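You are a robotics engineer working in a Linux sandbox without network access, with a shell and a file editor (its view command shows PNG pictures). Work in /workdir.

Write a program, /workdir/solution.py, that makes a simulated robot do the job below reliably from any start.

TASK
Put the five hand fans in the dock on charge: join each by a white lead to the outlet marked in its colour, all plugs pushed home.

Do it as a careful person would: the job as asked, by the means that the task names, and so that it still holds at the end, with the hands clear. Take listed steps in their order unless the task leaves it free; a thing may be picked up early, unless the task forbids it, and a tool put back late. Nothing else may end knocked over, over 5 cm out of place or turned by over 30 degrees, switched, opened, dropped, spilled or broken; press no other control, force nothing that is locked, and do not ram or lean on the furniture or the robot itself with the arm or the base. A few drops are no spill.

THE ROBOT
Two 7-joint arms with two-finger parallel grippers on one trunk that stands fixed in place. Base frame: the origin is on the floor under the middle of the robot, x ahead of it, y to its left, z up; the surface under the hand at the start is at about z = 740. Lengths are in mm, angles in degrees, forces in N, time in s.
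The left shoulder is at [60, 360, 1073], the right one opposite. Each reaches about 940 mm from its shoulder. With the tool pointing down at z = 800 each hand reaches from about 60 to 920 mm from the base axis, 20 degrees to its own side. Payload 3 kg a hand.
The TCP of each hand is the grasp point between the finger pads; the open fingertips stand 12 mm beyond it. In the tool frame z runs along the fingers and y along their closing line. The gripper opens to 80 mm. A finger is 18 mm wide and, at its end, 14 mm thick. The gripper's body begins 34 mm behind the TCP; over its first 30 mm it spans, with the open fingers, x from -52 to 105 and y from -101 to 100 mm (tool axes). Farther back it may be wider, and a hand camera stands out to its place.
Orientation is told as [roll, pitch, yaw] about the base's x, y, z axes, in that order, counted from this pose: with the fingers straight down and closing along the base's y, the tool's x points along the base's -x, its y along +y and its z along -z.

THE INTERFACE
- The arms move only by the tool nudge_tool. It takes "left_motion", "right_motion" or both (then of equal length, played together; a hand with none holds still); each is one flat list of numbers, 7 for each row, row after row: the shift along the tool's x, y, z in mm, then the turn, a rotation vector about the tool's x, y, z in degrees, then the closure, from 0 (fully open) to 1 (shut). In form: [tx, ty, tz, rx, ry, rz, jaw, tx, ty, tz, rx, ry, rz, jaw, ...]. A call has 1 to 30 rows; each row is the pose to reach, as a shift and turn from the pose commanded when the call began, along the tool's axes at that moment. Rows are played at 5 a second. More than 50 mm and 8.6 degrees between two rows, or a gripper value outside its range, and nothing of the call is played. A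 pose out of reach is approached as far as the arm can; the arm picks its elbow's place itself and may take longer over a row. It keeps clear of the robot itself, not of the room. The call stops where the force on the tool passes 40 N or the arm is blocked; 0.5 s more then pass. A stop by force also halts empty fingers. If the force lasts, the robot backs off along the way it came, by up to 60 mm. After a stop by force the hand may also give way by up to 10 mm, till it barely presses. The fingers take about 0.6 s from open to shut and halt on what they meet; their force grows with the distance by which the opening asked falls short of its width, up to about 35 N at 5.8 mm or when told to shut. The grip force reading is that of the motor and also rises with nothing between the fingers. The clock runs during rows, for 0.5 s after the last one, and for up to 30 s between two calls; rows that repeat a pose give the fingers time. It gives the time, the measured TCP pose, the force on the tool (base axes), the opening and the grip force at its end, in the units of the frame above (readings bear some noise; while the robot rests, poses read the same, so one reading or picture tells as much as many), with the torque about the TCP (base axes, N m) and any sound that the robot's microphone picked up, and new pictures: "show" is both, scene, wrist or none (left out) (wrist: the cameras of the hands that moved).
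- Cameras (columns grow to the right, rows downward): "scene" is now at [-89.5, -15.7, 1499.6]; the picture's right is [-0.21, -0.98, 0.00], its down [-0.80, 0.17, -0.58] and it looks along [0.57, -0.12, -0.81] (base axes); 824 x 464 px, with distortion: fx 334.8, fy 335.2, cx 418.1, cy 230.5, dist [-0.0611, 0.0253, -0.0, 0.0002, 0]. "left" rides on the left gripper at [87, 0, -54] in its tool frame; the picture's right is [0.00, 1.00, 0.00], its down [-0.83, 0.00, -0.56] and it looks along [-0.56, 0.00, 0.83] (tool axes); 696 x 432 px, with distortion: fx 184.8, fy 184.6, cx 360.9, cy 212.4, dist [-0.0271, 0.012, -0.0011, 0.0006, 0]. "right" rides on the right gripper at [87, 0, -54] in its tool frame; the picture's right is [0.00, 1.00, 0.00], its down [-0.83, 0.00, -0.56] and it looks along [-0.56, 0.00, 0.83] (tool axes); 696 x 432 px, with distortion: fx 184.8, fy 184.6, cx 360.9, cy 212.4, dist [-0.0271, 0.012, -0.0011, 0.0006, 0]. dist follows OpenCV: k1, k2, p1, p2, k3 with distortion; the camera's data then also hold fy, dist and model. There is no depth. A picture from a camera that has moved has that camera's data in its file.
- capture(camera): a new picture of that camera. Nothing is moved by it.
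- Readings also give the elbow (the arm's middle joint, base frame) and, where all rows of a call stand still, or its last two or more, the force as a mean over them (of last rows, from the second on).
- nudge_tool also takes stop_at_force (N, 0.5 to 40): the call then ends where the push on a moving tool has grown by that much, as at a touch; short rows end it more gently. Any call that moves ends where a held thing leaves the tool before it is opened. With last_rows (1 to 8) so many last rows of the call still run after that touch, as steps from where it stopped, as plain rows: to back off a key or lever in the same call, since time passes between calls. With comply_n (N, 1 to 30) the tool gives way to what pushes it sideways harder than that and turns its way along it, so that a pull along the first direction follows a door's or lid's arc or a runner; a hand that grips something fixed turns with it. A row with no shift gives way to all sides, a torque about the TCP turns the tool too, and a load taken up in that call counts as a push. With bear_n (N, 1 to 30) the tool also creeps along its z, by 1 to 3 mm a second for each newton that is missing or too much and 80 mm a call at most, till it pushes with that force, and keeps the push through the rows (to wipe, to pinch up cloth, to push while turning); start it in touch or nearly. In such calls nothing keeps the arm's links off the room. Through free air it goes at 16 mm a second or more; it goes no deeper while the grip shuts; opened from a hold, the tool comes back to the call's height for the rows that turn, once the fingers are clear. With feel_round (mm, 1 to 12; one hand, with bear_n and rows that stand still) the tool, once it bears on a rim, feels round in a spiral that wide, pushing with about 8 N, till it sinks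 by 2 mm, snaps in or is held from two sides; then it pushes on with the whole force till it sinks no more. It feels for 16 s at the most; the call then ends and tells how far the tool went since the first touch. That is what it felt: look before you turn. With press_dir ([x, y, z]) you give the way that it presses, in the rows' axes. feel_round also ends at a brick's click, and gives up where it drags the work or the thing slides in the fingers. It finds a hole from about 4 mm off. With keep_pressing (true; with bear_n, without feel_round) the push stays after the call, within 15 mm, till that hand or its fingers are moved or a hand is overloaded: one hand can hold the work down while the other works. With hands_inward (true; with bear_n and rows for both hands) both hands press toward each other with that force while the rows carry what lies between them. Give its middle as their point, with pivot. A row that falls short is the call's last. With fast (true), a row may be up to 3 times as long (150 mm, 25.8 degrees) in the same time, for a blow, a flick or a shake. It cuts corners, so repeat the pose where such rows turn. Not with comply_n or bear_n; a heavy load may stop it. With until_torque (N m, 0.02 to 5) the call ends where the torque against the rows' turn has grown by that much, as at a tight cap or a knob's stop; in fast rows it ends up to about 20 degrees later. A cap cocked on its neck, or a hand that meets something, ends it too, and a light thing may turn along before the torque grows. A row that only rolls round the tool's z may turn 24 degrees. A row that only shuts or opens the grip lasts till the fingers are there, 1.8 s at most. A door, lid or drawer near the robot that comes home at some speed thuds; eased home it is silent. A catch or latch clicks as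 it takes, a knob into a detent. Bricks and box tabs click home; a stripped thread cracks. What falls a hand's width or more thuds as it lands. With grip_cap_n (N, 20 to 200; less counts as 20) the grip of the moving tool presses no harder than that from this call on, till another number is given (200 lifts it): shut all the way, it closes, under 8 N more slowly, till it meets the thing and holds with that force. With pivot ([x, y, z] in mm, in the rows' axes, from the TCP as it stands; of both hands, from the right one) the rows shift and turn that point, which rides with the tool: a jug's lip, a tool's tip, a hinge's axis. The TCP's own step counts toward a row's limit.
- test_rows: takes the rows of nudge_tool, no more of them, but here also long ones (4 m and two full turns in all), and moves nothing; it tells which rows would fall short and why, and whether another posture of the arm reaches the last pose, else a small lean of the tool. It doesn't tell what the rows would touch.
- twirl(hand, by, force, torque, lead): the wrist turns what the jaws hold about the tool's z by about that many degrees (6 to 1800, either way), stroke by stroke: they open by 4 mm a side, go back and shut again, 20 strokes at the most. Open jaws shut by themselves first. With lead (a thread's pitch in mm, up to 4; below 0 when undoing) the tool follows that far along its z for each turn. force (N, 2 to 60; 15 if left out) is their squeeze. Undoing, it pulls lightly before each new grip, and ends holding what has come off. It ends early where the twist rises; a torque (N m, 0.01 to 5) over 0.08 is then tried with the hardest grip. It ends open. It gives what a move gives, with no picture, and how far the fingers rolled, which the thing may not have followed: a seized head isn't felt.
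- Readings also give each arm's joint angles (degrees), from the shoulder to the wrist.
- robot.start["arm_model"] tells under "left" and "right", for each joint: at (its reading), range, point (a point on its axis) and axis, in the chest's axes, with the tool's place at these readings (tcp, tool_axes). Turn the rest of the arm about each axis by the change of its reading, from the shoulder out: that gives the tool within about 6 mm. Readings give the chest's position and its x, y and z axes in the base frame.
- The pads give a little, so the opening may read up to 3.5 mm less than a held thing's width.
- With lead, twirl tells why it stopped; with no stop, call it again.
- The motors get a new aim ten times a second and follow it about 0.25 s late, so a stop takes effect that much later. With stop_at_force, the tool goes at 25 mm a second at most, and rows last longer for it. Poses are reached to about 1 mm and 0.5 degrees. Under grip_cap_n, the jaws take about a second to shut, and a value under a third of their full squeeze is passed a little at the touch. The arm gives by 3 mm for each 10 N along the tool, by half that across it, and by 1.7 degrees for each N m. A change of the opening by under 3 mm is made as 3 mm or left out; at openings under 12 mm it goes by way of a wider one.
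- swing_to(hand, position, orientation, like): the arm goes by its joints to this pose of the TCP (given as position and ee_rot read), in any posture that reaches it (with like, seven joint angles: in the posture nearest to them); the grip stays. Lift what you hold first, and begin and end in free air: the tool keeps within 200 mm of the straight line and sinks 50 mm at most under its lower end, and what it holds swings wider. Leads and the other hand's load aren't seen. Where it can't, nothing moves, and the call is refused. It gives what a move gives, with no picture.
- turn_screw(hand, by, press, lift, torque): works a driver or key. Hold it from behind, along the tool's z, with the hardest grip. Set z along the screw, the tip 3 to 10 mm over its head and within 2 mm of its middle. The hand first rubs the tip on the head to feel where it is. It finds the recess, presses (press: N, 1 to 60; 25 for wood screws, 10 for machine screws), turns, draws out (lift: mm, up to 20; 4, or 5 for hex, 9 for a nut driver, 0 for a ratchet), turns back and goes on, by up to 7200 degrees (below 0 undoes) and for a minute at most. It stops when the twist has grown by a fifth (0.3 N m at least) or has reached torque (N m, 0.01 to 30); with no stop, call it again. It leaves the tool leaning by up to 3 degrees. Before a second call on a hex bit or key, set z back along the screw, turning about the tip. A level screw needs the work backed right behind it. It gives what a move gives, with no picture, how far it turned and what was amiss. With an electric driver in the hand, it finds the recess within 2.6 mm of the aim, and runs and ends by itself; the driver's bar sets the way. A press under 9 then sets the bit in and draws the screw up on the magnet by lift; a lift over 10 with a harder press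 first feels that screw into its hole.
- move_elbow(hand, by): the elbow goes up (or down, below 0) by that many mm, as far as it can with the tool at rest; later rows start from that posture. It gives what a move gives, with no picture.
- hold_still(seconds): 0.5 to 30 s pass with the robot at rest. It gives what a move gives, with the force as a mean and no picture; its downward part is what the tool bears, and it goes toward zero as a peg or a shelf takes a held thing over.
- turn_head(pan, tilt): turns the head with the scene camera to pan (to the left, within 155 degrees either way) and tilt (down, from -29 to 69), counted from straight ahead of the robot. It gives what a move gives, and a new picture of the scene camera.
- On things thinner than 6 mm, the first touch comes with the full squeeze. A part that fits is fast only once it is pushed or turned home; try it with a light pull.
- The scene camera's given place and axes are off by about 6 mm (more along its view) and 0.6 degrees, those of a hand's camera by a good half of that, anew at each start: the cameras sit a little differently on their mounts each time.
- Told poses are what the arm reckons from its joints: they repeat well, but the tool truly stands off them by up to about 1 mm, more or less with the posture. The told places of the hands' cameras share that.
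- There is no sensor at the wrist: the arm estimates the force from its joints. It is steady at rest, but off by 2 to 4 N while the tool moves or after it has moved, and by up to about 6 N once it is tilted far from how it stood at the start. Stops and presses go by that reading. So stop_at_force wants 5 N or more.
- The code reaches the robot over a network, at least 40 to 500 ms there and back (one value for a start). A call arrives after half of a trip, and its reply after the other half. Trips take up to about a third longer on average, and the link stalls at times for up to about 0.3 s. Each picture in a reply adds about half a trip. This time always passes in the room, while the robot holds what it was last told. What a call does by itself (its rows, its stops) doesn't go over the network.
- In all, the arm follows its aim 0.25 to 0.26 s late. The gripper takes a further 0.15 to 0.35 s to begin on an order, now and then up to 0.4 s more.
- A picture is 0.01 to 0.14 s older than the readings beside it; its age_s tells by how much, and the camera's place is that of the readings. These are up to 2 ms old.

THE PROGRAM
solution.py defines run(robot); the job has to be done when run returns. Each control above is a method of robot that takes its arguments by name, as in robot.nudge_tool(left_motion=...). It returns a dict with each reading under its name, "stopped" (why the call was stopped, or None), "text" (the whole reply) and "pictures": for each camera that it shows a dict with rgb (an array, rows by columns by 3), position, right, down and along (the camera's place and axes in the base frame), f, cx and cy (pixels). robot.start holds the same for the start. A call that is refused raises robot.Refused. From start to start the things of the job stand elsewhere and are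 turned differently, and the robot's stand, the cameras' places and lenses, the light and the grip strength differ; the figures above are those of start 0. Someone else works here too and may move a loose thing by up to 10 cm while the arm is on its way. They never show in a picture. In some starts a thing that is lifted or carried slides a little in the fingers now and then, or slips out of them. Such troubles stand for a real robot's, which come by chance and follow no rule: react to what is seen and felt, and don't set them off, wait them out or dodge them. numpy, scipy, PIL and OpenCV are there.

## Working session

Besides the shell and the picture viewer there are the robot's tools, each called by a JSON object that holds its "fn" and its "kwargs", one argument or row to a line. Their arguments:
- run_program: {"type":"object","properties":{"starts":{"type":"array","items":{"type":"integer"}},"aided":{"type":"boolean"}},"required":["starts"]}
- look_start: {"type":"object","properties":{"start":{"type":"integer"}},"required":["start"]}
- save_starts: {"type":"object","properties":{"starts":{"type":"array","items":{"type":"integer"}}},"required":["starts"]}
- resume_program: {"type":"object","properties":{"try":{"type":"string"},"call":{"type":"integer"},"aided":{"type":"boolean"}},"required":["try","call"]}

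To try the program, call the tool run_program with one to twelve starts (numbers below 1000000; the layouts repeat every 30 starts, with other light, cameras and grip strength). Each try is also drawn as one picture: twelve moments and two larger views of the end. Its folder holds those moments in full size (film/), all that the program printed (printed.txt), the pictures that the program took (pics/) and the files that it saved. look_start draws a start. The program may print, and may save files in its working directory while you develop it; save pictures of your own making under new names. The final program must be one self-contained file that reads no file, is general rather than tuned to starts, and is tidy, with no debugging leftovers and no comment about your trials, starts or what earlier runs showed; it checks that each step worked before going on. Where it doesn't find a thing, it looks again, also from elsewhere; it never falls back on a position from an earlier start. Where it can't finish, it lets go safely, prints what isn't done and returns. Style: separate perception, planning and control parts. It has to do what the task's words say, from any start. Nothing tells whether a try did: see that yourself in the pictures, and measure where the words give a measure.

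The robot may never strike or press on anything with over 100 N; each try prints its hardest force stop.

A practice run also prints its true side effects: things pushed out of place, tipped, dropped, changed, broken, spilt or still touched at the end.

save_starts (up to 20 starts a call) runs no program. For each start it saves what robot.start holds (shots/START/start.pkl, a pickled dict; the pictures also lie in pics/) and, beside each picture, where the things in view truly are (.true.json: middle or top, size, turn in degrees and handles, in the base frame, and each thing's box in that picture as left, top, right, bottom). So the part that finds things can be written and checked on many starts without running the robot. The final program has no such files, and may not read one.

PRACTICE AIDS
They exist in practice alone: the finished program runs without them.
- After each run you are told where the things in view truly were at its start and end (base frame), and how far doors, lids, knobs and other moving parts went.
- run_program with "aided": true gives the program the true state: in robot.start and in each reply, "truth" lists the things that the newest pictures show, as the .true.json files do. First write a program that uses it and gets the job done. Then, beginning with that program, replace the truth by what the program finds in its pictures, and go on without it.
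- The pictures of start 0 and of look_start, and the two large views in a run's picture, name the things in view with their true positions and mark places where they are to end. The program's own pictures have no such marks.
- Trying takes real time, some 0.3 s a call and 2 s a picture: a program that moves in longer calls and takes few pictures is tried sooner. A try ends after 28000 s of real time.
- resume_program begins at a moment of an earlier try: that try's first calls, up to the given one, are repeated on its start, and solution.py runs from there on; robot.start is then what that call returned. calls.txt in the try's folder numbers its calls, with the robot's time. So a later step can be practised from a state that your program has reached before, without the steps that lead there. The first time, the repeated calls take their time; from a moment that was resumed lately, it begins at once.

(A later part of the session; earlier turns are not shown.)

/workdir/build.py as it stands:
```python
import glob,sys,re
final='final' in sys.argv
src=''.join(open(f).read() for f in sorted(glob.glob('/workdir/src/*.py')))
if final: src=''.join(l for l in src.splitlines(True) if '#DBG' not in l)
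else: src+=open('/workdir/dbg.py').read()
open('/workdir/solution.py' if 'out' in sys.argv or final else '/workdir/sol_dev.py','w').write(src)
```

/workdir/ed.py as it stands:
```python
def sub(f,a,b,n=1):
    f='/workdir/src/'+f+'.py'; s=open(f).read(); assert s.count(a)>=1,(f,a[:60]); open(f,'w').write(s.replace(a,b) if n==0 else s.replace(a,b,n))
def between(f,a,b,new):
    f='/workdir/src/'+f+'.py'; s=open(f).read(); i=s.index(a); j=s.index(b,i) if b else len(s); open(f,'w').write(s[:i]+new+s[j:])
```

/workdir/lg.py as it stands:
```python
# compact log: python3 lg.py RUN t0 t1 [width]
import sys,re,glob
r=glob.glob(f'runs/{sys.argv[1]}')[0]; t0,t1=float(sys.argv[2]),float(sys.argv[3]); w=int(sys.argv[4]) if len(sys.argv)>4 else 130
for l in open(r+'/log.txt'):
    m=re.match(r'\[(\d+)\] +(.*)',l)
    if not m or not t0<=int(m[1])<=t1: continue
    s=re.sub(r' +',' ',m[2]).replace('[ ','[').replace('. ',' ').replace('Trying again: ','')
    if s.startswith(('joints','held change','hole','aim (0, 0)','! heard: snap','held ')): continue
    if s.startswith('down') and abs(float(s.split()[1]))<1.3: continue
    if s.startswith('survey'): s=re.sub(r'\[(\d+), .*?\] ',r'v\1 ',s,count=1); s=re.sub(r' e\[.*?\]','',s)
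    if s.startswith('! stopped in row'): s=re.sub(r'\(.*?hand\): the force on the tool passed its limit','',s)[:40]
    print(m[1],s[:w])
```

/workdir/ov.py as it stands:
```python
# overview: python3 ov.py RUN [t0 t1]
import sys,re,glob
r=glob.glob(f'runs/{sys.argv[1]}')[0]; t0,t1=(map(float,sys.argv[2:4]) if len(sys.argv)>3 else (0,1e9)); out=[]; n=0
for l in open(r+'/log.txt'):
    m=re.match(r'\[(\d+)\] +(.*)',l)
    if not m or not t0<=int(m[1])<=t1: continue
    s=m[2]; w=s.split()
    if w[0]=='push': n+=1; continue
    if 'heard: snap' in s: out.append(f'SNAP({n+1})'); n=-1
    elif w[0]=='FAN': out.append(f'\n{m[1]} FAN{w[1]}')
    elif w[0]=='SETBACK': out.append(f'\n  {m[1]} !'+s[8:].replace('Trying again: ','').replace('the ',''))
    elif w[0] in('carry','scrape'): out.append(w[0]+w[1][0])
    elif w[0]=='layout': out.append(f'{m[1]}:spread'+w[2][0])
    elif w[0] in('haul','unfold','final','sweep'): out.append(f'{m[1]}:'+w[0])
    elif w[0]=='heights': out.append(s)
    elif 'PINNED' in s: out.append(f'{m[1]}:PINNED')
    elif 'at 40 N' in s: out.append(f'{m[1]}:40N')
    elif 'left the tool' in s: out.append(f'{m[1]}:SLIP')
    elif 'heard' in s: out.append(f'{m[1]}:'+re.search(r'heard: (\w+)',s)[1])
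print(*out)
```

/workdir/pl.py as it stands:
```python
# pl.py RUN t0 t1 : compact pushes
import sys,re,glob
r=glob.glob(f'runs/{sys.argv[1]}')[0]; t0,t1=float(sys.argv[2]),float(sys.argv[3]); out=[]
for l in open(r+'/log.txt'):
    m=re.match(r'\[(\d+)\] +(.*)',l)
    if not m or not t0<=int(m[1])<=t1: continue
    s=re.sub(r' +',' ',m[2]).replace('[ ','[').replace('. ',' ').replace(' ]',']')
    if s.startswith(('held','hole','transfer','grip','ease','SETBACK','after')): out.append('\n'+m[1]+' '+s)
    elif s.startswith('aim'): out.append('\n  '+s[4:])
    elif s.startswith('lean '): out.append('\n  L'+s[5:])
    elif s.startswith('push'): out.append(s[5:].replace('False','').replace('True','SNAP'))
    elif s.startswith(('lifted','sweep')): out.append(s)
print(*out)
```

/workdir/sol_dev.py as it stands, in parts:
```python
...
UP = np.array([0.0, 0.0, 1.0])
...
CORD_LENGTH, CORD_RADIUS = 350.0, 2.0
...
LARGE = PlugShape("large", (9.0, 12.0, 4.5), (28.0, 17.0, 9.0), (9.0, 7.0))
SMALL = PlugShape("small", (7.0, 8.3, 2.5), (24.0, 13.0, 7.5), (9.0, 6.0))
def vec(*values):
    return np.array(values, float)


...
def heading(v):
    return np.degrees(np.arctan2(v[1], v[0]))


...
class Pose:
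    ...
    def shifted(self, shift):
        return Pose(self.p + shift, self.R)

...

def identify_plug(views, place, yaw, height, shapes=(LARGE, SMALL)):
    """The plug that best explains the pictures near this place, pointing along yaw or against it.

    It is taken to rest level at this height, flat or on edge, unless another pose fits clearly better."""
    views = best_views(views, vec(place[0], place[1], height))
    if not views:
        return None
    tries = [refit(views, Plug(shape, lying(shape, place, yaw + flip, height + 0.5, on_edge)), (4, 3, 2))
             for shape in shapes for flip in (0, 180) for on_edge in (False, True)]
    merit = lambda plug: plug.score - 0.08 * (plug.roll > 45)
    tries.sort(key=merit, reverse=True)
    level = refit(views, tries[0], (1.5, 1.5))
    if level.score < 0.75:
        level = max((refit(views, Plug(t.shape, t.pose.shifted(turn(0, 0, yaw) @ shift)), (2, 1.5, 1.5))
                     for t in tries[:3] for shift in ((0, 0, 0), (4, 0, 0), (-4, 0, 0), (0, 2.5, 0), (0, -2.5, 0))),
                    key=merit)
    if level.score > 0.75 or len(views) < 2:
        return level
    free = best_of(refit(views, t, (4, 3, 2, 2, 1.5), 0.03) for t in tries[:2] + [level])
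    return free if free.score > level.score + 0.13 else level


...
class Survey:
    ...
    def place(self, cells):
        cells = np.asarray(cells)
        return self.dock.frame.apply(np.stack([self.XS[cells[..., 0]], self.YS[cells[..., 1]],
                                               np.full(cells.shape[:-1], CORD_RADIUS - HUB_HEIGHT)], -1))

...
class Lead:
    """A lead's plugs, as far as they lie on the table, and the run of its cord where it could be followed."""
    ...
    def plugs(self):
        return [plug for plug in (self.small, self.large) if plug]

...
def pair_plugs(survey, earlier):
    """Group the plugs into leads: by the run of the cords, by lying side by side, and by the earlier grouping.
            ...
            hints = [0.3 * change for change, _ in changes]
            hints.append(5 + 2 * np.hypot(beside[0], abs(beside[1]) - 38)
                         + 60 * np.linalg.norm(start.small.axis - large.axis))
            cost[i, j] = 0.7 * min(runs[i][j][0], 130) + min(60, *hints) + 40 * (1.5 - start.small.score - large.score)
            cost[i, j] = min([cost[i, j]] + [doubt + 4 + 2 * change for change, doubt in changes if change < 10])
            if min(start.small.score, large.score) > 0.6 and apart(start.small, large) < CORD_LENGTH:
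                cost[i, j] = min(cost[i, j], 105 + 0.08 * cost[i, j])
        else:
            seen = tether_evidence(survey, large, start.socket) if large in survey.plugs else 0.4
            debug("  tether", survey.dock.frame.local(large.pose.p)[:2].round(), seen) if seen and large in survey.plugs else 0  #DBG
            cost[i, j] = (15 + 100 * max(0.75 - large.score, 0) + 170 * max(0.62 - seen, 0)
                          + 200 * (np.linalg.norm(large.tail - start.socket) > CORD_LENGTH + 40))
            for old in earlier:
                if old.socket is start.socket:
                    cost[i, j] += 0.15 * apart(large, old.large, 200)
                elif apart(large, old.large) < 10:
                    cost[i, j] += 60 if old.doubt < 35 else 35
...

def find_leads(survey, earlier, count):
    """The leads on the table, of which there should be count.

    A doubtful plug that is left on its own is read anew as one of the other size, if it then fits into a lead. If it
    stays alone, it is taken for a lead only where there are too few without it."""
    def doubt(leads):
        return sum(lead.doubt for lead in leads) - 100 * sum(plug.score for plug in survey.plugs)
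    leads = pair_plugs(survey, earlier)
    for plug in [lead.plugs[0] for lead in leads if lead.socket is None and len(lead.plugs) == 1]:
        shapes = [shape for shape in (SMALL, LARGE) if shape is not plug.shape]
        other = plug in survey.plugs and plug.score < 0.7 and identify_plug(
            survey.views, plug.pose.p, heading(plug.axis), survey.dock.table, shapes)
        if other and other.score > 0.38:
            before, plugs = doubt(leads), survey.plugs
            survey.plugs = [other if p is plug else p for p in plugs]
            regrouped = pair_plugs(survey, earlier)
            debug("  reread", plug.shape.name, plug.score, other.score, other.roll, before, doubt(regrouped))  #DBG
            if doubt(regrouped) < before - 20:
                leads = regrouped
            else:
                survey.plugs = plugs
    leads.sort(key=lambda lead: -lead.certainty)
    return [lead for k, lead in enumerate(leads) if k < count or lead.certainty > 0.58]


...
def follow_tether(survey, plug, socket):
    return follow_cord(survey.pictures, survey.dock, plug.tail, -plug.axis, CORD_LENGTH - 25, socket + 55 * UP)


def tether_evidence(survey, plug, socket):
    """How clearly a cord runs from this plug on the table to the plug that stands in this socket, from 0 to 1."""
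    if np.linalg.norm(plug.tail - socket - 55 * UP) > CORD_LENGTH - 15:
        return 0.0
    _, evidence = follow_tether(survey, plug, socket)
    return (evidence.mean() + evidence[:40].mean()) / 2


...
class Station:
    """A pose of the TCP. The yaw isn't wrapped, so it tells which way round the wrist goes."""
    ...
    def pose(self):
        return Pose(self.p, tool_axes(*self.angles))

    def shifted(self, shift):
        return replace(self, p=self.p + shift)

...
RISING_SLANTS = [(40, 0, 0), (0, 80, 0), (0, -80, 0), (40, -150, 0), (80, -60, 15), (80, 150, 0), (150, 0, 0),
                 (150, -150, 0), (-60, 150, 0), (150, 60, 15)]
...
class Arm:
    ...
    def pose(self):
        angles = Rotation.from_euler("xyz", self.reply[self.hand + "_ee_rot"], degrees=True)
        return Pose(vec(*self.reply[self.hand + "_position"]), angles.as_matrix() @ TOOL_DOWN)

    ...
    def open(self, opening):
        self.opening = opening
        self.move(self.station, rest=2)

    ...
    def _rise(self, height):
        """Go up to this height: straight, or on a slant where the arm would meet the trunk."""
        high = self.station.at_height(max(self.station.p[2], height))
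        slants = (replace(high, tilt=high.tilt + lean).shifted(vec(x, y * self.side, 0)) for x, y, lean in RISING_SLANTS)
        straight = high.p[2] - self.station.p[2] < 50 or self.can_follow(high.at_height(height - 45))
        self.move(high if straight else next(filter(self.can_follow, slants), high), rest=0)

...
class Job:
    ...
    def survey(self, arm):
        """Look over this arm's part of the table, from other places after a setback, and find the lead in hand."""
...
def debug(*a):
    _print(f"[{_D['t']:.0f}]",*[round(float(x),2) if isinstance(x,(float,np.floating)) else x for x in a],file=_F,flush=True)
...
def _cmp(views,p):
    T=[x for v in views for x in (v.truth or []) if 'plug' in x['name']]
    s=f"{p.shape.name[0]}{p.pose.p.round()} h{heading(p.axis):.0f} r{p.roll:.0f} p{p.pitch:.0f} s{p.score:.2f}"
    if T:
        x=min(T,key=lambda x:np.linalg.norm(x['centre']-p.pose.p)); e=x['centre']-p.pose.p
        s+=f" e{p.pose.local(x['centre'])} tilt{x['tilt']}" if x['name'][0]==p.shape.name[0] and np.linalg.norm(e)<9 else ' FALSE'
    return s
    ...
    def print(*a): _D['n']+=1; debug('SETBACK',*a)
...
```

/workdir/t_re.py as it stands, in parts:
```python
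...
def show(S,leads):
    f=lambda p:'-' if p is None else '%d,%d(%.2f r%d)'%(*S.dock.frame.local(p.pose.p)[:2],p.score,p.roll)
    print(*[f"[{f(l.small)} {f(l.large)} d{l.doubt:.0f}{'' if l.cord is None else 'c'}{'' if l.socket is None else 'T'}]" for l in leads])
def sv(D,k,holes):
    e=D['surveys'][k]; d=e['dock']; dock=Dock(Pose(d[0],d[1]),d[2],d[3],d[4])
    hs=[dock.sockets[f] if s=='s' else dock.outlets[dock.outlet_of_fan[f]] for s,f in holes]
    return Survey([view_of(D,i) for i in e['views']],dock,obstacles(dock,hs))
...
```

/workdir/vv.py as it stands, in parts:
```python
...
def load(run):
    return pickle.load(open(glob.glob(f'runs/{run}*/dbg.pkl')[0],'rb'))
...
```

```bash
cd /workdir; cat > /tmp/e.py <<'EOF'
from ed import *
sub('g_ctl','''        slants = (replace(high, tilt=high.tilt + lean).shifted(vec(x, y * self.side, 0)) for x, y, lean in RISING_SLANTS)
''','''        slants = [Station(high.p + (x, y * self.side, 0), high.yaw, high.tilt + lean) for x, y, lean in RISING_SLANTS]
''')
sub('d_plug','''def identify_plug(views, place, yaw, height, shapes=(LARGE, SMALL)):
    """The plug that best explains the pictures near this place, pointing along yaw or against it.
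''','''READINGS = [(shape, flip) for shape in (LARGE, SMALL) for flip in (0, 180)]


def identify_plug(views, place, yaw, height, readings=READINGS):
    """The plug, of either size and pointing along yaw or against it, that best explains the pictures near a place.
''')
sub('d_plug','for shape in shapes for flip in (0, 180) for on_edge in (False, True)]','for shape, flip in readings for on_edge in (False, True)]')
between('e_table','def find_leads(survey, earlier, count):',None,'''def other_readings(survey, plug):
    """What a doubtful plug might be instead: one of the other size, or one that points the other way."""
    others = [identify_plug(survey.views, plug.pose.p, heading(plug.axis), survey.dock.table, [reading])
              for reading in READINGS if reading != (plug.shape, 0)]
    return [other for other in others if other and other.score > 0.33]


def find_leads(survey, earlier, count):
    """The leads on the table, of which there should be count.

    A doubtful plug that is left on its own is read anew, if it then fits into a lead. If it stays alone, it is taken
    for a lead only where there are too few without it."""
    def grouping(plugs, bonus=0.0):
        survey.plugs = plugs
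        leads = pair_plugs(survey, earlier)
        return sum(lead.doubt for lead in leads) - 100 * sum(plug.score for plug in plugs) - bonus, plugs, leads
    best = grouping(survey.plugs, 20.0)
    loners = [lead.plugs[0] for lead in best[2] if lead.socket is None and len(lead.plugs) == 1]
    lacking = any(lead.socket is not None and not lead.large for lead in best[2]) or len(loners) > 1
    for plug in [plug for plug in loners if lacking and plug in survey.plugs and plug.score < 0.7]:
        options = [grouping([other if p is plug else p for p in best[1]]) for other in other_readings(survey, plug)]
        debug("  reread", plug.shape.name, plug.score, best[0], [round(o[0]) for o in options])  #DBG
        best = min([best] + options, key=lambda option: option[0])
    _, survey.plugs, leads = best
    leads.sort(key=lambda lead: -lead.certainty)
    return [lead for k, lead in enumerate(leads) if k < count or lead.certainty > 0.58]
''')
sub('e_table','''    lacking = any(lead.socket is not None and not lead.large for lead in best[2]) or len(loners) > 1
    for plug in [plug for plug in loners if lacking and plug in survey.plugs and plug.score < 0.7]:''','''    for plug in [plug for plug in loners if plug in survey.plugs and plug.score < 0.7]:''')
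sub('e_trail','def tether_evidence(survey, plug, socket):','def tether_evidence(survey, plug, socket):')
EOF
PYTHONPATH=. python3 /tmp/e.py; python3 build.py
cat > t_re2.py <<'EOF'
exec(open('t_re.py').read().split("D=load('064_start147')")[0])
import sol_dev
dbg=sol_dev.debug; sol_dev.debug=lambda *a: dbg(*a) if 'reread' in a[0] else 0
D=load('064_start149')
for k in (4,6,7,8,10,11,12):
    S=sv(D,k,[('s',2)]); t=time.time(); L=find_leads(S,[Lead(socket=S.dock.sockets[2])],5); print(k,round(time.time()-t,1),end=' '); show(S,[l for l in L if l.socket is not None or len(l.plugs)<2])
    for l in L:
        if l.socket is not None and l.large: print('    ',_cmp(S.views,l.large))
D=load('064_start165')
for k in (8,9,10):
    S=sv(D,k,[('s',2)]); L=find_leads(S,[Lead(socket=S.dock.sockets[2])],5); show(S,[l for l in L if l.socket is not None or len(l.plugs)<2])
    for l in L:
        if l.socket is not None and l.large: print('    ',_cmp(S.views,l.large))
EOF
python3 t_re2.py
```

```text
[0]   reread small 0.44 -458.51 [-457, -536, -454]
4 8.0 [- -111,-73(0.70 r73) d50T]Traceback (most recent call last):
  File "/workdir/t_re2.py", line 8, in <module>
    if l.socket is not None and l.large: print('    ',_cmp(S.views,l.large))
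                                                      ^^^^
NameError: name '_cmp' is not defined
```

```bash
cd /workdir; cat > /tmp/e.py <<'EOF'
from ed import *
sub('e_trail','''def tether_evidence(survey, plug, socket):
''','''@lru_cache(maxsize=12)
def tether_evidence(survey, plug, *socket):
''')
sub('e_trail','''    if np.linalg.norm(plug.tail - socket - 55 * UP) > CORD_LENGTH - 15:
        return 0.0
    _, evidence = follow_tether(survey, plug, socket)''','''    if np.linalg.norm(plug.tail - socket - 55 * UP) > CORD_LENGTH - 15:
        return 0.0
    _, evidence = follow_tether(survey, plug, vec(*socket))''')
sub('e_table','seen = tether_evidence(survey, large, start.socket) if','seen = tether_evidence(survey, large, *start.socket) if')
EOF
PYTHONPATH=. python3 /tmp/e.py; sed -i 's/_cmp(/sol_dev._cmp(/' t_re2.py; python3 t_re2.py
```

```text
[0]   reread small 0.44 -458.51 [-457, -536, -454]
4 3.3 [- -111,-73(0.70 r73) d50T]
     l[459.  16. 750.] h160 r73 p2 s0.70 e[ 0.6   0.08 -0.44] tilt90
[0]   reread small 0.45 -491.33 [-521, -473, -468]
6 3.6 [- -109,-72(0.47 r89) d73T]
     l[460.  17. 748.] h157 r90 p0 s0.47 e[0.17 1.51 0.23] tilt90
[0]   reread small 0.43 -511.63 [-580, -494, -486]
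7 3.7 [- -110,-72(0.66 r72) d54T]
     l[460.  18. 748.] h159 r73 p0 s0.66 e[-0.74  1.14 -1.72] tilt90
[0]   reread small 0.45 -463.08 [-458, -538, -459]
8 3.6 [- -109,-72(0.70 r73) d50T]
     l[460.  17. 750.] h159 r74 p1 s0.70 e[-0.12  0.35 -0.42] tilt90
[0]   reread small 0.59 -471.14 [-518, -448, -445]
[0]   reread small 0.38 -517.63 []
10 4.1 [- -122,130(0.63 r89) d57T]
     l[448. 220. 748.] h106 r90 p0 s0.63 e[ 0.98  1.51 -0.28] tilt90
[0]   reread small 0.49 -492.12 [-532, -472, -471]
11 3.6 [- -122,131(0.54 r89) d66T]
     l[448. 221. 748.] h106 r90 p0 s0.54 e[ 0.2   1.51 -0.61] tilt90
[0]   reread small 0.42 -454.5 [-435, -488, -438]
12 3.5 [- -121,130(0.48 r89) d72T]
     l[449. 221. 748.] h107 r90 p-0 s0.48 e[ 0.94  1.51 -1.46] tilt90
[0]   reread small 0.62 -387.39 [-397, -346, -349]
[- -147,55(0.46 r89) d74T]
     l[371. 146. 748.] h-140 r90 p0 s0.46 e[ 0.31  0.57 -2.73] tilt90
[0]   reread small 0.56 -386.13 [-394, -345, -352]
[- -146,53(0.42 r0) d78T]
     l[374. 144. 745.] h-139 r0 p-0 s0.42 e[ 0.51 -0.57  3.75] tilt90
[0]   reread small 0.58 -416.3 [-386, -436, -396]
[- -145,54(0.50 r89) d70T]
     l[374. 145. 749.] h-138 r90 p-0 s0.50 e[ 1.55 -0.27  0.49] tilt90
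```

```bash
cd /workdir; python3 build.py out; python3 -m py_compile solution.py; cp -r src src_067
```

```text
(no output)
```

{"fn": "run_program", "kwargs": {
  "starts": [176,177,178,179,180,181,182,185,187,188,195,197],
  "aided": true
}}

```text
start 176: the program ran to its end; ended at 1134 s after 689 calls; force stops 0; side effects: none; picture: runs/067_start176/film.png
truly, at the start (base frame, mm): white lead middle [380.0, 321.0, 745.0]; large plug middle [377.0, 209.0, 744.0], turned -178.0 degrees; small plug middle [415.0, 217.0, 744.0], turned -174.0 degrees; white lead middle [351.0, 312.0, 743.0]; large plug middle [290.0, 220.0, 744.0], turned 160.0 degrees; small plug middle [325.0, 203.0, 744.0], turned 157.0 degrees; white lead middle [261.0, -14.0, 742.0]; large plug middle [294.0, 92.0, 744.0], turned -27.0 degrees; small plug middle [328.0, 75.0, 744.0], turned -27.0 degrees; white lead middle [429.0, -277.0, 742.0]; large plug middle [385.0, -178.0, 744.0], turned 20.0 degrees; small plug middle [420.0, -165.0, 744.0], turned 20.0 degrees; white lead middle [336.0, -281.0, 742.0]; large plug middle [299.0, -176.0, 744.0], turned 10.0 degrees; small plug middle [336.0, -169.0, 744.0], turned 10.0 degrees; orange hand fan middle [547.0, -180.0, 769.0], turned -90.0 degrees
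truly, at the end (base frame, mm): white lead middle [467.0, 198.0, 812.0]; large plug middle [419.0, 85.0, 788.0], turned 90.0 degrees; small plug middle [536.0, 260.0, 794.0], turned 91.0 degrees; white lead middle [487.0, 108.0, 796.0]; large plug middle [420.0, 130.0, 788.0], turned -90.0 degrees; small plug middle [536.0, 150.0, 794.0], turned 90.0 degrees; white lead middle [499.0, -18.0, 809.0]; large plug middle [420.0, 40.0, 788.0], turned 91.0 degrees; small plug middle [538.0, 40.0, 794.0], turned 90.0 degrees; white lead middle [467.0, -120.0, 808.0]; large plug middle [420.0, -5.0, 788.0], turned 90.0 degrees; small plug middle [537.0, -180.0, 794.0], turned 88.0 degrees; white lead middle [490.0, -106.0, 799.0]; large plug middle [419.0, -50.0, 788.0], turned 90.0 degrees; small plug middle [537.0, -70.0, 794.0], turned 88.0 degrees; yellow hand fan middle [546.0, 260.0, 769.0], turned -90.0 degrees
seated 10 setbacks 0

start 177: the program ran to its end; ended at 1025 s after 576 calls; force stops 1, the hardest at 40 N; side effects: none; picture: runs/067_start177/film.png
truly, at the start (base frame, mm): white lead middle [568.0, 282.0, 743.0]; large plug middle [585.0, 173.0, 744.0], turned -161.0 degrees; small plug middle [621.0, 185.0, 744.0], turned -160.0 degrees; white lead middle [517.0, 266.0, 742.0]; large plug middle [500.0, 154.0, 744.0], turned 179.0 degrees; small plug middle [536.0, 161.0, 744.0], turned -175.0 degrees; white lead middle [562.0, -180.0, 742.0]; large plug middle [513.0, -80.0, 744.0], turned 16.0 degrees; small plug middle [549.0, -69.0, 744.0], turned 16.0 degrees; white lead middle [618.0, -336.0, 742.0]; large plug middle [580.0, -231.0, 745.0], turned 10.0 degrees; small plug middle [617.0, -225.0, 744.0],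 turned 10.0 degrees; white lead middle [598.0, -433.0, 742.0]; large plug middle [525.0, -349.0, 744.0], turned 31.0 degrees; small plug middle [558.0, -330.0, 744.0], turned 31.0 degrees; yellow hand fan middle [747.0, 160.0, 769.0], turned -90.0 degrees
truly, at the end (base frame, mm): white lead middle [665.0, 104.0, 810.0]; large plug middle [620.0, -15.0, 788.0], turned 89.0 degrees; small plug middle [737.0, 160.0, 794.0], turned 92.0 degrees; white lead middle [688.0, 87.0, 796.0]; large plug middle [620.0, 30.0, 788.0], turned 92.0 degrees; small plug middle [738.0, 50.0, 794.0], turned 91.0 degrees; white lead middle [699.0, -118.0, 810.0]; large plug middle [620.0, -60.0, 788.0], turned 89.0 degrees; small plug middle [737.0, -60.0, 794.0], turned 89.0 degrees; white lead middle [668.0, -223.0, 813.0]; large plug middle [620.0, -105.0, 788.0], turned 90.0 degrees; small plug middle [737.0, -280.0, 794.0], turned -90.0 degrees; white lead middle [688.0, -207.0, 798.0]; large plug middle [619.0, -150.0, 788.0], turned 90.0 degrees; small plug middle [738.0, -170.0, 794.0], turned 89.0 degrees
seated 10 setbacks 0

start 178: the simulator could not run this start; take another

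start 179: the simulator could not run this start; take another

start 180: the program ran to its end; ended at 1469 s after 677 calls; force stops 0; side effects: none; picture: runs/067_start180/film.png
truly, at the start (base frame, mm): white lead middle [469.0, 285.0, 742.0]; large plug middle [478.0, 170.0, 744.0], turned -171.0 degrees; small plug middle [513.0, 188.0, 744.0], turned -169.0 degrees; white lead middle [440.0, 307.0, 743.0]; large plug middle [400.0, 208.0, 744.0], turned 175.0 degrees; small plug middle [423.0, 197.0, 744.0], turned 161.0 degrees; white lead middle [362.0, -39.0, 742.0]; large plug middle [400.0, 65.0, 744.0], turned -30.0 degrees; small plug middle [433.0, 46.0, 744.0], turned -30.0 degrees; white lead middle [491.0, -382.0, 743.0]; large plug middle [516.0, -266.0, 744.0], turned -15.0 degrees; small plug middle [532.0, -293.0, 744.0], turned -8.0 degrees; white lead middle [433.0, -429.0, 745.0]; large plug middle [390.0, -329.0, 744.0], turned 22.0 degrees; small plug middle [328.0, -411.0, 730.0], turned 122.0 degrees; blue hand fan middle [647.0, 50.0, 769.0], turned -90.0 degrees
truly, at the end (base frame, mm): white lead middle [568.0, 104.0, 809.0]; large plug middle [520.0, -15.0, 788.0], turned 90.0 degrees; small plug middle [638.0, 159.0, 794.0], turned 91.0 degrees; white lead middle [589.0, 87.0, 796.0]; large plug middle [520.0, 30.0, 788.0], turned 90.0 degrees; small plug middle [638.0, 49.0, 794.0], turned 92.0 degrees; white lead middle [598.0, -118.0, 806.0]; large plug middle [521.0, -60.0, 789.0], turned 90.0 degrees; small plug middle [638.0, -60.0, 794.0], turned 90.0 degrees; white lead middle [571.0, -217.0, 804.0]; large plug middle [520.0, -105.0, 788.0], turned 90.0 degrees; small plug middle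 [638.0, -280.0, 795.0], turned -91.0 degrees; white lead middle [596.0, -104.0, 815.0]; large plug middle [521.0, -149.0, 789.0], turned -90.0 degrees; small plug middle [637.0, -170.0, 794.0], turned 90.0 degrees
seated 10 setbacks 1

start 181: the program ran to its end; ended at 1166 s after 669 calls; force stops 1, the hardest at 40 N; side effects: none; picture: runs/067_start181/film.png
truly, at the start (base frame, mm): white lead middle [512.0, 276.0, 742.0]; large plug middle [489.0, 167.0, 744.0], turned 178.0 degrees; small plug middle [527.0, 166.0, 744.0], turned 178.0 degrees; white lead middle [392.0, 355.0, 742.0]; large plug middle [431.0, 252.0, 744.0], turned -149.0 degrees; small plug middle [464.0, 271.0, 744.0], turned -149.0 degrees; white lead middle [457.0, 0.0, 742.0]; large plug middle [414.0, 100.0, 744.0], turned 19.0 degrees; small plug middle [450.0, 113.0, 744.0], turned 19.0 degrees; white lead middle [508.0, -308.0, 742.0]; large plug middle [488.0, -199.0, 744.0], turned 0.0 degrees; small plug middle [526.0, -198.0, 744.0], turned 0.0 degrees; white lead middle [434.0, -386.0, 742.0]; large plug middle [406.0, -278.0, 744.0], turned 5.0 degrees; small plug middle [444.0, -275.0, 744.0], turned 5.0 degrees; yellow hand fan middle [647.0, 210.0, 769.0], turned -90.0 degrees
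truly, at the end (base frame, mm): white lead middle [617.0, 116.0, 809.0]; large plug middle [521.0, 35.0, 788.0], turned -89.0 degrees; small plug middle [638.0, 211.0, 794.0], turned 90.0 degrees; white lead middle [587.0, 137.0, 797.0]; large plug middle [520.0, 80.0, 788.0], turned 91.0 degrees; small plug middle [637.0, 100.0, 794.0], turned 91.0 degrees; white lead middle [596.0, -70.0, 809.0]; large plug middle [520.0, -10.0, 788.0], turned 89.0 degrees; small plug middle [638.0, -10.0, 794.0], turned 89.0 degrees; white lead middle [606.0, -141.0, 822.0]; large plug middle [521.0, -55.0, 788.0], turned -90.0 degrees; small plug middle [638.0, -231.0, 794.0], turned 89.0 degrees; white lead middle [591.0, -157.0, 799.0]; large plug middle [520.0, -100.0, 788.0], turned 90.0 degrees; small plug middle [637.0, -120.0, 794.0], turned 89.0 degrees
seated 10 setbacks 1

start 182: the program ran to its end; ended at 1212 s after 592 calls; force stops 0; side effects: none; picture: runs/067_start182/film.png
truly, at the start (base frame, mm): white lead middle [550.0, 382.0, 742.0]; large plug middle [531.0, 273.0, 744.0], turned -180.0 degrees; small plug middle [569.0, 273.0, 744.0], turned -180.0 degrees; white lead middle [431.0, 359.0, 742.0]; large plug middle [446.0, 249.0, 744.0], turned -162.0 degrees; small plug middle [482.0, 261.0, 744.0], turned -162.0 degrees; white lead middle [492.0, 4.0, 742.0]; large plug middle [468.0, 112.0, 744.0], turned 3.0 degrees; small plug middle [506.0, 114.0, 744.0], turned 3.0 degrees; white lead middle [571.0, -277.0, 742.0]; large plug middle [537.0, -174.0, 744.0], turned 14.0 degrees; small plug middle [574.0, -165.0, 744.0], turned 14.0 degrees; white lead middle [454.0, -269.0, 742.0]; large plug middle [458.0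, -158.0, 744.0], turned -12.0 degrees; small plug middle [496.0, -166.0, 744.0], turned -12.0 degrees; orange hand fan middle [697.0, -180.0, 769.0], turned -90.0 degrees
truly, at the end (base frame, mm): white lead middle [616.0, 204.0, 810.0]; large plug middle [570.0, 85.0, 788.0], turned 90.0 degrees; small plug middle [687.0, 259.0, 794.0], turned 91.0 degrees; white lead middle [638.0, 187.0, 796.0]; large plug middle [570.0, 130.0, 788.0], turned 90.0 degrees; small plug middle [687.0, 149.0, 794.0], turned 91.0 degrees; white lead middle [639.0, 75.0, 797.0]; large plug middle [570.0, 40.0, 788.0], turned -91.0 degrees; small plug middle [688.0, 41.0, 794.0], turned 89.0 degrees; white lead middle [672.0, -73.0, 814.0]; large plug middle [571.0, -5.0, 788.0], turned -90.0 degrees; small plug middle [688.0, -180.0, 794.0], turned 90.0 degrees; white lead middle [639.0, -107.0, 799.0]; large plug middle [569.0, -50.0, 788.0], turned 89.0 degrees; small plug middle [688.0, -70.0, 794.0], turned 90.0 degrees
seated 10 setbacks 0

start 185: the simulator could not run this start; take another

start 187: the program ran to its end; ended at 2182 s after 1118 calls; force stops 0; side effects: none; picture: runs/067_start187/film.png
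truly, at the start (base frame, mm): white lead middle [513.0, 221.0, 742.0]; large plug middle [476.0, 120.0, 744.0], turned 163.0 degrees; small plug middle [512.0, 109.0, 744.0], turned 163.0 degrees; white lead middle [418.0, 218.0, 742.0]; large plug middle [399.0, 109.0, 744.0], turned 180.0 degrees; small plug middle [437.0, 109.0, 744.0], turned 180.0 degrees; white lead middle [421.0, -83.0, 742.0]; large plug middle [422.0, 28.0, 744.0], turned -10.0 degrees; small plug middle [459.0, 22.0, 744.0], turned -11.0 degrees; white lead middle [520.0, -389.0, 742.0]; large plug middle [480.0, -285.0, 744.0], turned 11.0 degrees; small plug middle [518.0, -278.0, 744.0], turned 11.0 degrees; white lead middle [420.0, -358.0, 742.0]; large plug middle [390.0, -251.0, 744.0], turned 6.0 degrees; small plug middle [428.0, -247.0, 744.0], turned 6.0 degrees; yellow hand fan middle [647.0, 160.0, 769.0], turned -90.0 degrees
truly, at the end (base frame, mm): white lead middle [580.0, 31.0, 802.0]; large plug middle [520.0, 30.0, 788.0], turned -90.0 degrees; small plug middle [637.0, 49.0, 794.0], turned 92.0 degrees; white lead middle [583.0, 89.0, 814.0]; large plug middle [520.0, -15.0, 788.0], turned 90.0 degrees; small plug middle [635.0, 158.0, 795.0], turned -87.0 degrees; white lead middle [593.0, -47.0, 815.0]; large plug middle [520.0, -60.0, 788.0], turned -89.0 degrees; small plug middle [638.0, -61.0, 794.0], turned 88.0 degrees; white lead middle [622.0, -170.0, 824.0]; large plug middle [520.0, -105.0, 788.0], turned -90.0 degrees; small plug middle [637.0, -280.0, 794.0], turned 91.0 degrees; white lead middle [588.0, -208.0, 798.0]; large plug middle [521.0, -150.0, 788.0], turned 90.0 degrees; small plug middle [637.0, -170.0, 794.0], turned 89.0 degrees
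seated 10 setbacks 4

start 188: the simulator could not run this start; take another

start 195: the simulator could not run this start; take another

start 197: the simulator could not run this start; take another
```

```bash
cd /workdir; ls -d runs/067_*; for s in 178 179 185 188 195 197; do ls runs/067_start$s 2>/dev/null | tr '\n' ' '; echo; done; df -h /workdir /tmp | cat; du -sh runs; free -g | cat; nproc
```

```text
runs/067_start176
runs/067_start177
runs/067_start178
runs/067_start179
runs/067_start180
runs/067_start181
runs/067_start182
runs/067_start185
runs/067_start187
runs/067_start188
runs/067_start195
runs/067_start197
log.txt pics printed.txt solution.py 
log.txt pics printed.txt solution.py 
log.txt pics printed.txt solution.py 
log.txt pics printed.txt solution.py 
log.txt pics printed.txt solution.py 
log.txt pics printed.txt solution.py 
Filesystem      Size  Used Avail Use% Mounted on
/dev/vda        252G   25G   57G  30% /
/dev/vda        252G   25G   57G  30% /
23G	runs
               total        used        free      shared  buff/cache   available
Mem:               3           0           3           0           0           3
Swap:              0           0           0
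2
```

```bash
cd /workdir; for s in 176 177 180 181 182 187; do echo "== $s"; python3 ov.py 067_start$s; grep -h reread runs/067_start$s/log.txt | head -5; done
```

```text
== 176

72 FAN2 carrys SNAP(2) carryl SNAP(3) 
268 FAN1 heights 2.72 5.78 299:unfold 330:spreadl SNAP(2) carryl SNAP(3) 
509 FAN3 SNAP(2) carryl SNAP(3) 
676 FAN0 carrys carrys SNAP(2) SNAP(2) 
895 FAN4 carrys SNAP(2) 1012:haul SNAP(2) 1129:final
== 177

70 FAN2 carrys 120:40N SNAP(2) carryl SNAP(2) 
247 FAN1 SNAP(3) carryl SNAP(2) 
406 FAN3 carrys SNAP(2) carryl SNAP(2) 
571 FAN0 SNAP(3) carryl SNAP(2) 
760 FAN4 801:haul SNAP(2) SNAP(2) 1019:final
[186]   reread small 0.47 -657.52 [-636]
[266]   reread small 0.43 -573.34 [-552]
[344]   reread small 0.4 -470.39 [-449]
[425]   reread small 0.42 -453.55 [-433]
== 180

85 FAN2 carrys SNAP(2) carryl SNAP(2) 
345 FAN1 heights 5.8 3.12 386:haul SNAP(6) carryl carryl SNAP(2) 
683 FAN3 
  712 !small plug isn't in sight. 746:PINNED 746:spreadl SNAP(2) carryl SNAP(2) 
1017 FAN0 SNAP(6) carryl SNAP(2) 
1230 FAN4 carrys SNAP(2) SNAP(6) 1462:final
[85]   reread small 0.55 -459.2 [-425, -423, -439]
[120]   reread small 0.52 -582.11 [-551, -552, -597]
[175]   reread small 0.39 -586.66 [-562]
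[819]   reread small 0.44 -243.64 [-304, -217, -220]
== 181

66 FAN2 carrys SNAP(3) carryl SNAP(2) 
234 FAN1 SNAP(2) carryl carryl SNAP(1) 
430 FAN3 SNAP(3) carryl 
  572 !right arm didn't get through. carryl SNAP(1) 
656 FAN0 673:spreadl SNAP(3) carryl SNAP(3) 
895 FAN4 916:spreadl SNAP(1) carryl 1091:40N SNAP(6) 1161:final
== 182

78 FAN2 109:spreadl SNAP(2) carryl SNAP(2) 
327 FAN1 SNAP(2) carryl SNAP(2) 
542 FAN3 SNAP(2) carryl SNAP(2) 
736 FAN0 SNAP(2) carryl SNAP(2) 
924 FAN4 948:spreadl SNAP(2) carryl SNAP(2) 1205:final
== 187

71 FAN2 98:spreadl scrapes 204:PINNED scrapes carrys 
  286 !hand met something above table. carrys SNAP(2) 
  454 !large plug can't be got at. 519:haul carryl SNAP(3) 
664 FAN1 681:spreadl 714:SLIP 714:SLIP 
  714 !left arm didn't get through. 738:haul carrys 
  842 !left arm didn't get through. 868:haul 926:haul 1031:haul carrys SNAP(3) carryl carryl SNAP(5) 
1347 FAN3 SNAP(2) carryl carryl SNAP(3) 
1578 FAN0 1599:haul scrapes 1694:haul carrys SNAP(2) carryl SNAP(2) 
1923 FAN4 1944:spreadl SNAP(4) SNAP(2) 2176:final
[162]   reread small 0.45 -563.69 [-672, -546, -540]
[204]   reread small 0.65 -538.64 [-529, -498, -505]
[204]   reread small 0.46 -538.64 [-644, -515, -512]
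[303]   reread small 0.51 -473.4 [-470]
[303]   reread large 0.63 -473.4 [-434, -444, -446]
```

```bash
cd /workdir; for s in 178 179 185 188 195 197; do echo "== $s $(stat -c %y runs/067_start$s/log.txt | cut -c12-19) $(cat runs/067_start$s/printed.txt | tail -3)"; python3 ov.py 067_start$s | tr '\n' ' ' | cut -c1-600; echo; tail -1 runs/067_start$s/log.txt | cut -c1-140; done; for s in 176 177 180 181 182 187; do stat -c "%y" runs/067_start$s/log.txt | cut -c12-19; done; dmesg 2>/dev/null | grep -i "kill\|oom" | tail -12; free -m
```

```text
== 178 18:50:45 
 71 FAN2 carrys    185 !right arm didn't get through. 257:40N SNAP(2) carryl SNAP(2)  378 FAN1 SNAP(3) carryl 

[514] withdraw failed [356.1  84.9 994.4] [105.5, 31.0, -81.4, 121.3, 40.1, 107.0, 4.6]
== 179 18:50:35 
 73 FAN2 carrys carrys SNAP(2) carryl SNAP(2)  314 FAN1 SNAP(2) carryl SNAP(2)  469 FAN3 

[469] FAN 3 -168.0
== 185 18:51:10 
 70 FAN2 carrys SNAP(1) carryl carryl    259 !right arm didn't get through. carryl SNAP(12)  378 FAN1 SNAP(5) 

[475]   tether [-44. 178.] 0.49
== 188 18:50:35 
 80 FAN2 carrys 271:40N 273:40N    293 !small plug didn't go into its hole. carrys 384:spreadl carrys 

[481] caged 59 s[ 308. -128.  744.] h-145 r0 p-0 s0.57 e[1.6 1.1 6.2] tilt63
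== 195 18:50:34 
 92 FAN2 carrys SNAP(3) 274:haul 358:haul    374 !fingers missed cord. 425:haul 

[457] after 59
== 197 19:01:01 
 74 FAN2 carrys SNAP(2) carryl SNAP(2)  238 FAN1 SNAP(2) carryl    345 !left arm didn't get through. carryl SNAP(2)  443 FAN3 

[464] leaning False  0.02 -0.02 0.48
19:10:03
19:08:12
19:12:21
19:10:19
19:09:34
19:21:42
               total        used        free      shared  buff/cache   available
Mem:            3984         368        3638          13         203        3616
Swap:              0           0           0
```

```bash
cd /workdir; F="tether\|lane\|close \|caged\|after"; python3 lg.py 067_start177 95 135 170 | grep -v "$F"; echo; python3 lg.py 067_start181 1060 1100 170 | grep -v "$F"; echo;  python3 lg.py 067_start178 150 275 170 | grep -v "$F" | uniq -f1; echo; python3 pl.py 067_start188 140 295; grep -h "^\[[0-9]*\] dock" runs/067_start178/log.txt | cut -c1-90
```

```text
101 survey 1 v18 10 plugs; 
101 leads [-62,-268 -94,-288 d11c] [-84,220 -119,213 d5c] *[-70,-8 -106,-19 d11c] [-3,-163 -40,-170 d19c] [1,244 -34,232 d11c]
101 overlaps [0, 0, 19, 0]
101 leaning False 0.01 -0.03 0.45
101 carry small 0.75 [547.6 -65 752.9] [-74.4 0 0 ] [477.3 -16 743.4] -90.0
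120 ! stopped in row 1  at 40 N (the reading
122 grip 12.2
135 grip 12.2
135 transfer 0 4 [-130 49.8 -34 ]

1066 survey 14 v121 1 plugs; 
1066 leads *[- -100,-178 d22]
1066 leaning False 0.01 -0.02 0.51
1066 carry large 0.0 [419.1 -188.1 752.7] [-12.8 0 0 ] [407.6 -190.1 744 ] -0.0
1084 grip 16.1
1091 ! stopped in row 4  at 40 N (the reading
1100 grip 16.3
1100 transfer 0 6 [-130 -58.5 -34 ]

150 ! right hand out of reach, approached as far as the arm can: row 1 (row 1: joint 5, 6 at its end (1 is at the shoulder); short by 13.0 mm and 6.0 degree
153 ! right hand out of reach, approached as far as the arm can: row 1 (row 1: joint 5, 6 at its end (1 is at the shoulder); short by 12.0 mm and 6.0 degree
154 ! right hand out of reach, approached as far as the arm can: row 1 (row 1: joint 5, 6 at its end (1 is at the shoulder); short by 12.0 mm and 5.0 degree
159 ! right hand out of reach, approached as far as the arm can: row 1 (row 1: joint 5, 6 at its end (1 is at the shoulder); short by 11.0 mm and 5.0 degree
160 ! right hand out of reach, approached as far as the arm can: row 1 (row 1: joint 5, 6 at its end (1 is at the shoulder); short by 12.0 mm and 5.0 degree
161 ease None [147.0, -26.3, -91.1, 113.4, 162.7, -33.0, -26.8]
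165 ! right hand out of reach, approached as far as the arm can: row 1 (row 1: joint 5, 6 at its end (1 is at the shoulder); short by 14.0 mm and 6.0 degree
166 ! right hand out of reach, approached as far as the arm can: row 1 (row 1: joint 5, 6 at its end (1 is at the shoulder); short by 13.0 mm and 6.0 degree
168 ! right hand out of reach, approached as far as the arm can: row 1 (row 1: joint 5, 6 at its end (1 is at the shoulder); short by 12.0 mm and 6.0 degree
170 ! right hand out of reach, approached as far as the arm can: row 1 (row 1: joint 5, 6 at its end (1 is at the shoulder); short by 12.0 mm and 5.0 degree
171 ! right hand out of reach, approached as far as the arm can: row 1 (row 1: joint 5, 6 at its end (1 is at the shoulder); short by 11.0 mm and 5.0 degree
175 ! right hand out of reach, approached as far as the arm can: row 1 (row 1: joint 5, 6 at its end (1 is at the shoulder); short by 10.0 mm and 5.0 degree
176 ! right hand out of reach, approached as far as the arm can: row 1 (row 1: joint 5, 6 at its end (1 is at the shoulder); short by 11.0 mm and 5.0 degree
177 ! right hand out of reach, approached as far as the arm can: row 1 (row 1: joint 5, 6 at its end (1 is at the shoulder); short by 10.0 mm and 5.0 degree
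181 ! right hand out of reach, approached as far as the arm can: row 1 (row 1: joint 5, 6 at its end (1 is at the shoulder); short by 10.0 mm and 4.0 degree
182 ! right hand out of reach, approached as far as the arm can: row 1 (row 1: joint 5, 6 at its end (1 is at the shoulder); short by 10.0 mm and 5.0 degree
185 stopped out of reach [1.7 1.5 -0.6]
185 SETBACK the right arm didn't get through.
188 ! right hand out of reach, approached as far as the arm can: row 11 (row 11: joint 1, 6 at its end (1 is at the shoulder); short by 5.0 mm and 3.0 degre
189 ! right hand out of reach, approached as far as the arm can: row 1 (row 1: joint 1, 6 at its end (1 is at the shoulder); short by 8.0 mm and 4.0 degrees
189 ! right hand out of reach, approached as far as the arm can: row 1 (row 1: joint 1, 6 at its end (1 is at the shoulder); short by 7.0 mm and 4.0 degrees
190 ! right hand out of reach, approached as far as the arm can: row 1 (row 1: joint 1, 6 at its end (1 is at the shoulder); short by 8.0 mm and 4.0 degrees
192 ! right hand out of reach, approached as far as the arm can: row 1 (row 1: joint 1, 6 at its end (1 is at the shoulder); short by 7.0 mm and 4.0 degrees
193 ! right hand out of reach, approached as far as the arm can: row 1 (row 1: joint 1, 6 at its end (1 is at the shoulder); short by 15.0 mm and 7.0 degree
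194 ! right hand out of reach, approached as far as the arm can: row 1 (row 1: joint 1, 6 at its end (1 is at the shoulder); short by 13.0 mm and 7.0 degree
195 ! right hand out of reach, approached as far as the arm can: row 1 (row 1: joint 1, 6 at its end (1 is at the shoulder); short by 13.0 mm and 6.0 degree
197 ! right hand out of reach, approached as far as the arm can: row 1 (row 1: joint 1, 6 at its end (1 is at the shoulder); short by 12.0 mm and 6.0 degree
198 ! right hand out of reach, approached as far as the arm can: row 1 (row 1: joint 1, 6 at its end (1 is at the shoulder); short by 13.0 mm and 6.0 degree
202 ! right hand out of reach, approached as far as the arm can: row 1 (row 1: joint 1, 6 at its end (1 is at the shoulder); short by 13.0 mm and 5.0 degree
211 ! right hand out of reach, approached as far as the arm can: row 15 (row 15: joint 1, 5 at its end (1 is at the shoulder); short by 10.0 mm and 1.0 degr
212 ! right hand out of reach, approached as far as the arm can: row 1 (row 1: joint 1, 5 at its end (1 is at the shoulder); short by 19.0 mm and 1.0 degree
213 ! right hand out of reach, approached as far as the arm can: row 1 (row 1: joint 1, 5 at its end (1 is at the shoulder); short by 29.0 mm and 1.0 degree
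214 ! right hand out of reach, approached as far as the arm can: row 5 (row 5: joint 1, 5 at its end (1 is at the shoulder); short by 5.0 mm and 1.0 degrees
215 ! right hand out of reach, approached as far as the arm can: row 1 (row 1: joint 1, 5 at its end (1 is at the shoulder); short by 6.0 mm and 1.0 degrees
216 ! right hand out of reach, approached as far as the arm can: row 1 (row 1: joint 1, 5 at its end (1 is at the shoulder); short by 8.0 mm and 1.0 degrees
216 ! right hand out of reach, approached as far as the arm can: row 1 (row 1: joint 1, 5 at its end (1 is at the shoulder); short by 9.0 mm and 1.0 degrees
217 ! right hand out of reach, approached as far as the arm can: row 1 (row 1: joint 1, 5 at its end (1 is at the shoulder); short by 8.0 mm and 1.0 degrees
218 ! right hand out of reach, approached as far as the arm can: row 1 (row 1: joint 1, 5 at its end (1 is at the shoulder); short by 10.0 mm and 1.0 degree
219 ! right hand out of reach, approached as far as the arm can: row 1 (row 1: joint 1, 5 at its end (1 is at the shoulder); short by 11.0 mm and 1.0 degree
220 ! right hand out of reach, approached as far as the arm can: row 1 (row 1: joint 1, 5 at its end (1 is at the shoulder); short by 11.0 mm and 2.0 degree
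220 down 25.5 [0.6 0.5 -1.2]
240 survey 2 v26 10 plugs; s[399 -25 747.] h23 r90 p-0 s0.57 tilt90
240 reread small 0.57 -667.71 [-632, -627, -638]
240 leads [-102,134 -139,140 d8c] [-8,179 -44,190 d10c] [-9,-202 -47,-201 d10c] *[-92,-217 -130,-217 d12c] [- -146,-8 d60]
240 leaning True 0.0 -0.03 0.5
257 ! stopped in row 5  at 40 N (the reading
259 grip 12.0
259 transfer 0 4 [-130 50 -34.]


143 grip 12.2 
143 transfer 0 4 [-130 -0.1 -34] 
163 held 25 s[536 39 867.] h82 r83 p-89 s0.75 e[-0.7 0.1 1.2] tilt14 
163 held change [2.6 0.2 -0] [0 0.1 -1.2] 11.8 
163 hole 0.0 
  (0.5, 0.0, 0) [0.7 0.3 -1.1] [0.2 0.6 3.8]  11.8 lifted 3.11 0.06 
  (-0.75, 0.0, 0) [0.4 -0.3 -0.9] [-0.8 0.3 4.1]  11.8 lifted 4.66 0.04 
  (2.75, -0.25, 2) [-0.1 0.1 -0.7] [-0.7 1.4 2.8]  11.8 lifted 3.09 0.06 
  (-2.0, 0.25, 0) [-0.3 0.7 -1.1] [-1.8 1.8 3.7]  11.8 lifted 6.34 0.03 
  (1.0, -1.25, 0) [0 0.3 -0.9] [-1 1.5 2.4]  11.8 lifted 4.59 0.04 
  (-0.25, 1.25, 0) [0.1 -0.3 -0.9] [-1 2.4 2.1]  11.8 lifted 5.16 0.04 
  (-2.0, -0.5, 0) [-0.3 0.2 -1.1] [-0.4 1.5 3]  11.8 lifted 3.72 0.05 
  (2.0, 1.5, 1) [-0.5 0.9 -1.1] [-0.1 0.3 3.7]  11.8 lifted 3.84 0.05 
  (4.25, 0.0, 3) [-0.3 -0.5 -0.8] [-1.7 1 3.6]  11.8 lifted 3.1 0.06 
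  (-0.75, -1.75, 0) [-0.3 -0 -1.2] [-1.2 1.3 3.6]  11.8 lifted 3.82 0.05 
  (3.0, 1.0, 3) [-0.4 -0.2 -0.7] [-0.9 0.4 2.9]  11.8 lifted 2.3 0.08 
  (-4.25, 0.0, -6) [-0.1 0.7 -1.8] [-0.7 0.4 2.5]  11.8 [1.5 0.5 -3.9] [-0.3 -0.1 2]  11.8 
  L-5 [1.9 0.2 -6.1] [-1.5 0.5 3.8]  11.8 
  L0 [1.1 0.2 -6.5] [-0.2 0.1 3.8]  11.8 
  L4 [-0 0.4 -7.3] [-1.8 0.5 4.6]  11.8 
  L8 [-0.3 -0.5 -7.7] [-1.8 0.7 4.2]  11.8 
  L12 [-1.3 -0 -8.4] [-1.3 0.6 3.1]  11.8 
  L8 [-0.1 -0.4 -8.7] [1.7 1.8 3.3]  11.8 
  L4 [-1.2 0.4 -8.8] [-0.7 0.2 3.8]  11.8 
  L0 [1.8 0.4 -11] [1.2 -1.3 24.1]  12.2 
  L-10 [2.3 0.9 -12.5] [1 -1.2 19.7]  11.8 
293 after 37 
293 SETBACK Trying again: the small plug didn't go into its hole.
[25] dock left [ 2.7  0.6 -1.3 -0.  -0.3 -0.2] [469.6  39.5 774.5] -0.03 [np.int64(1), np.
[59] dock right [ 1.8  3.7 -1.4  0.2 -0.3 -0.1] [471.   40.  773.7] 0.01 [np.int64(1), np.
```

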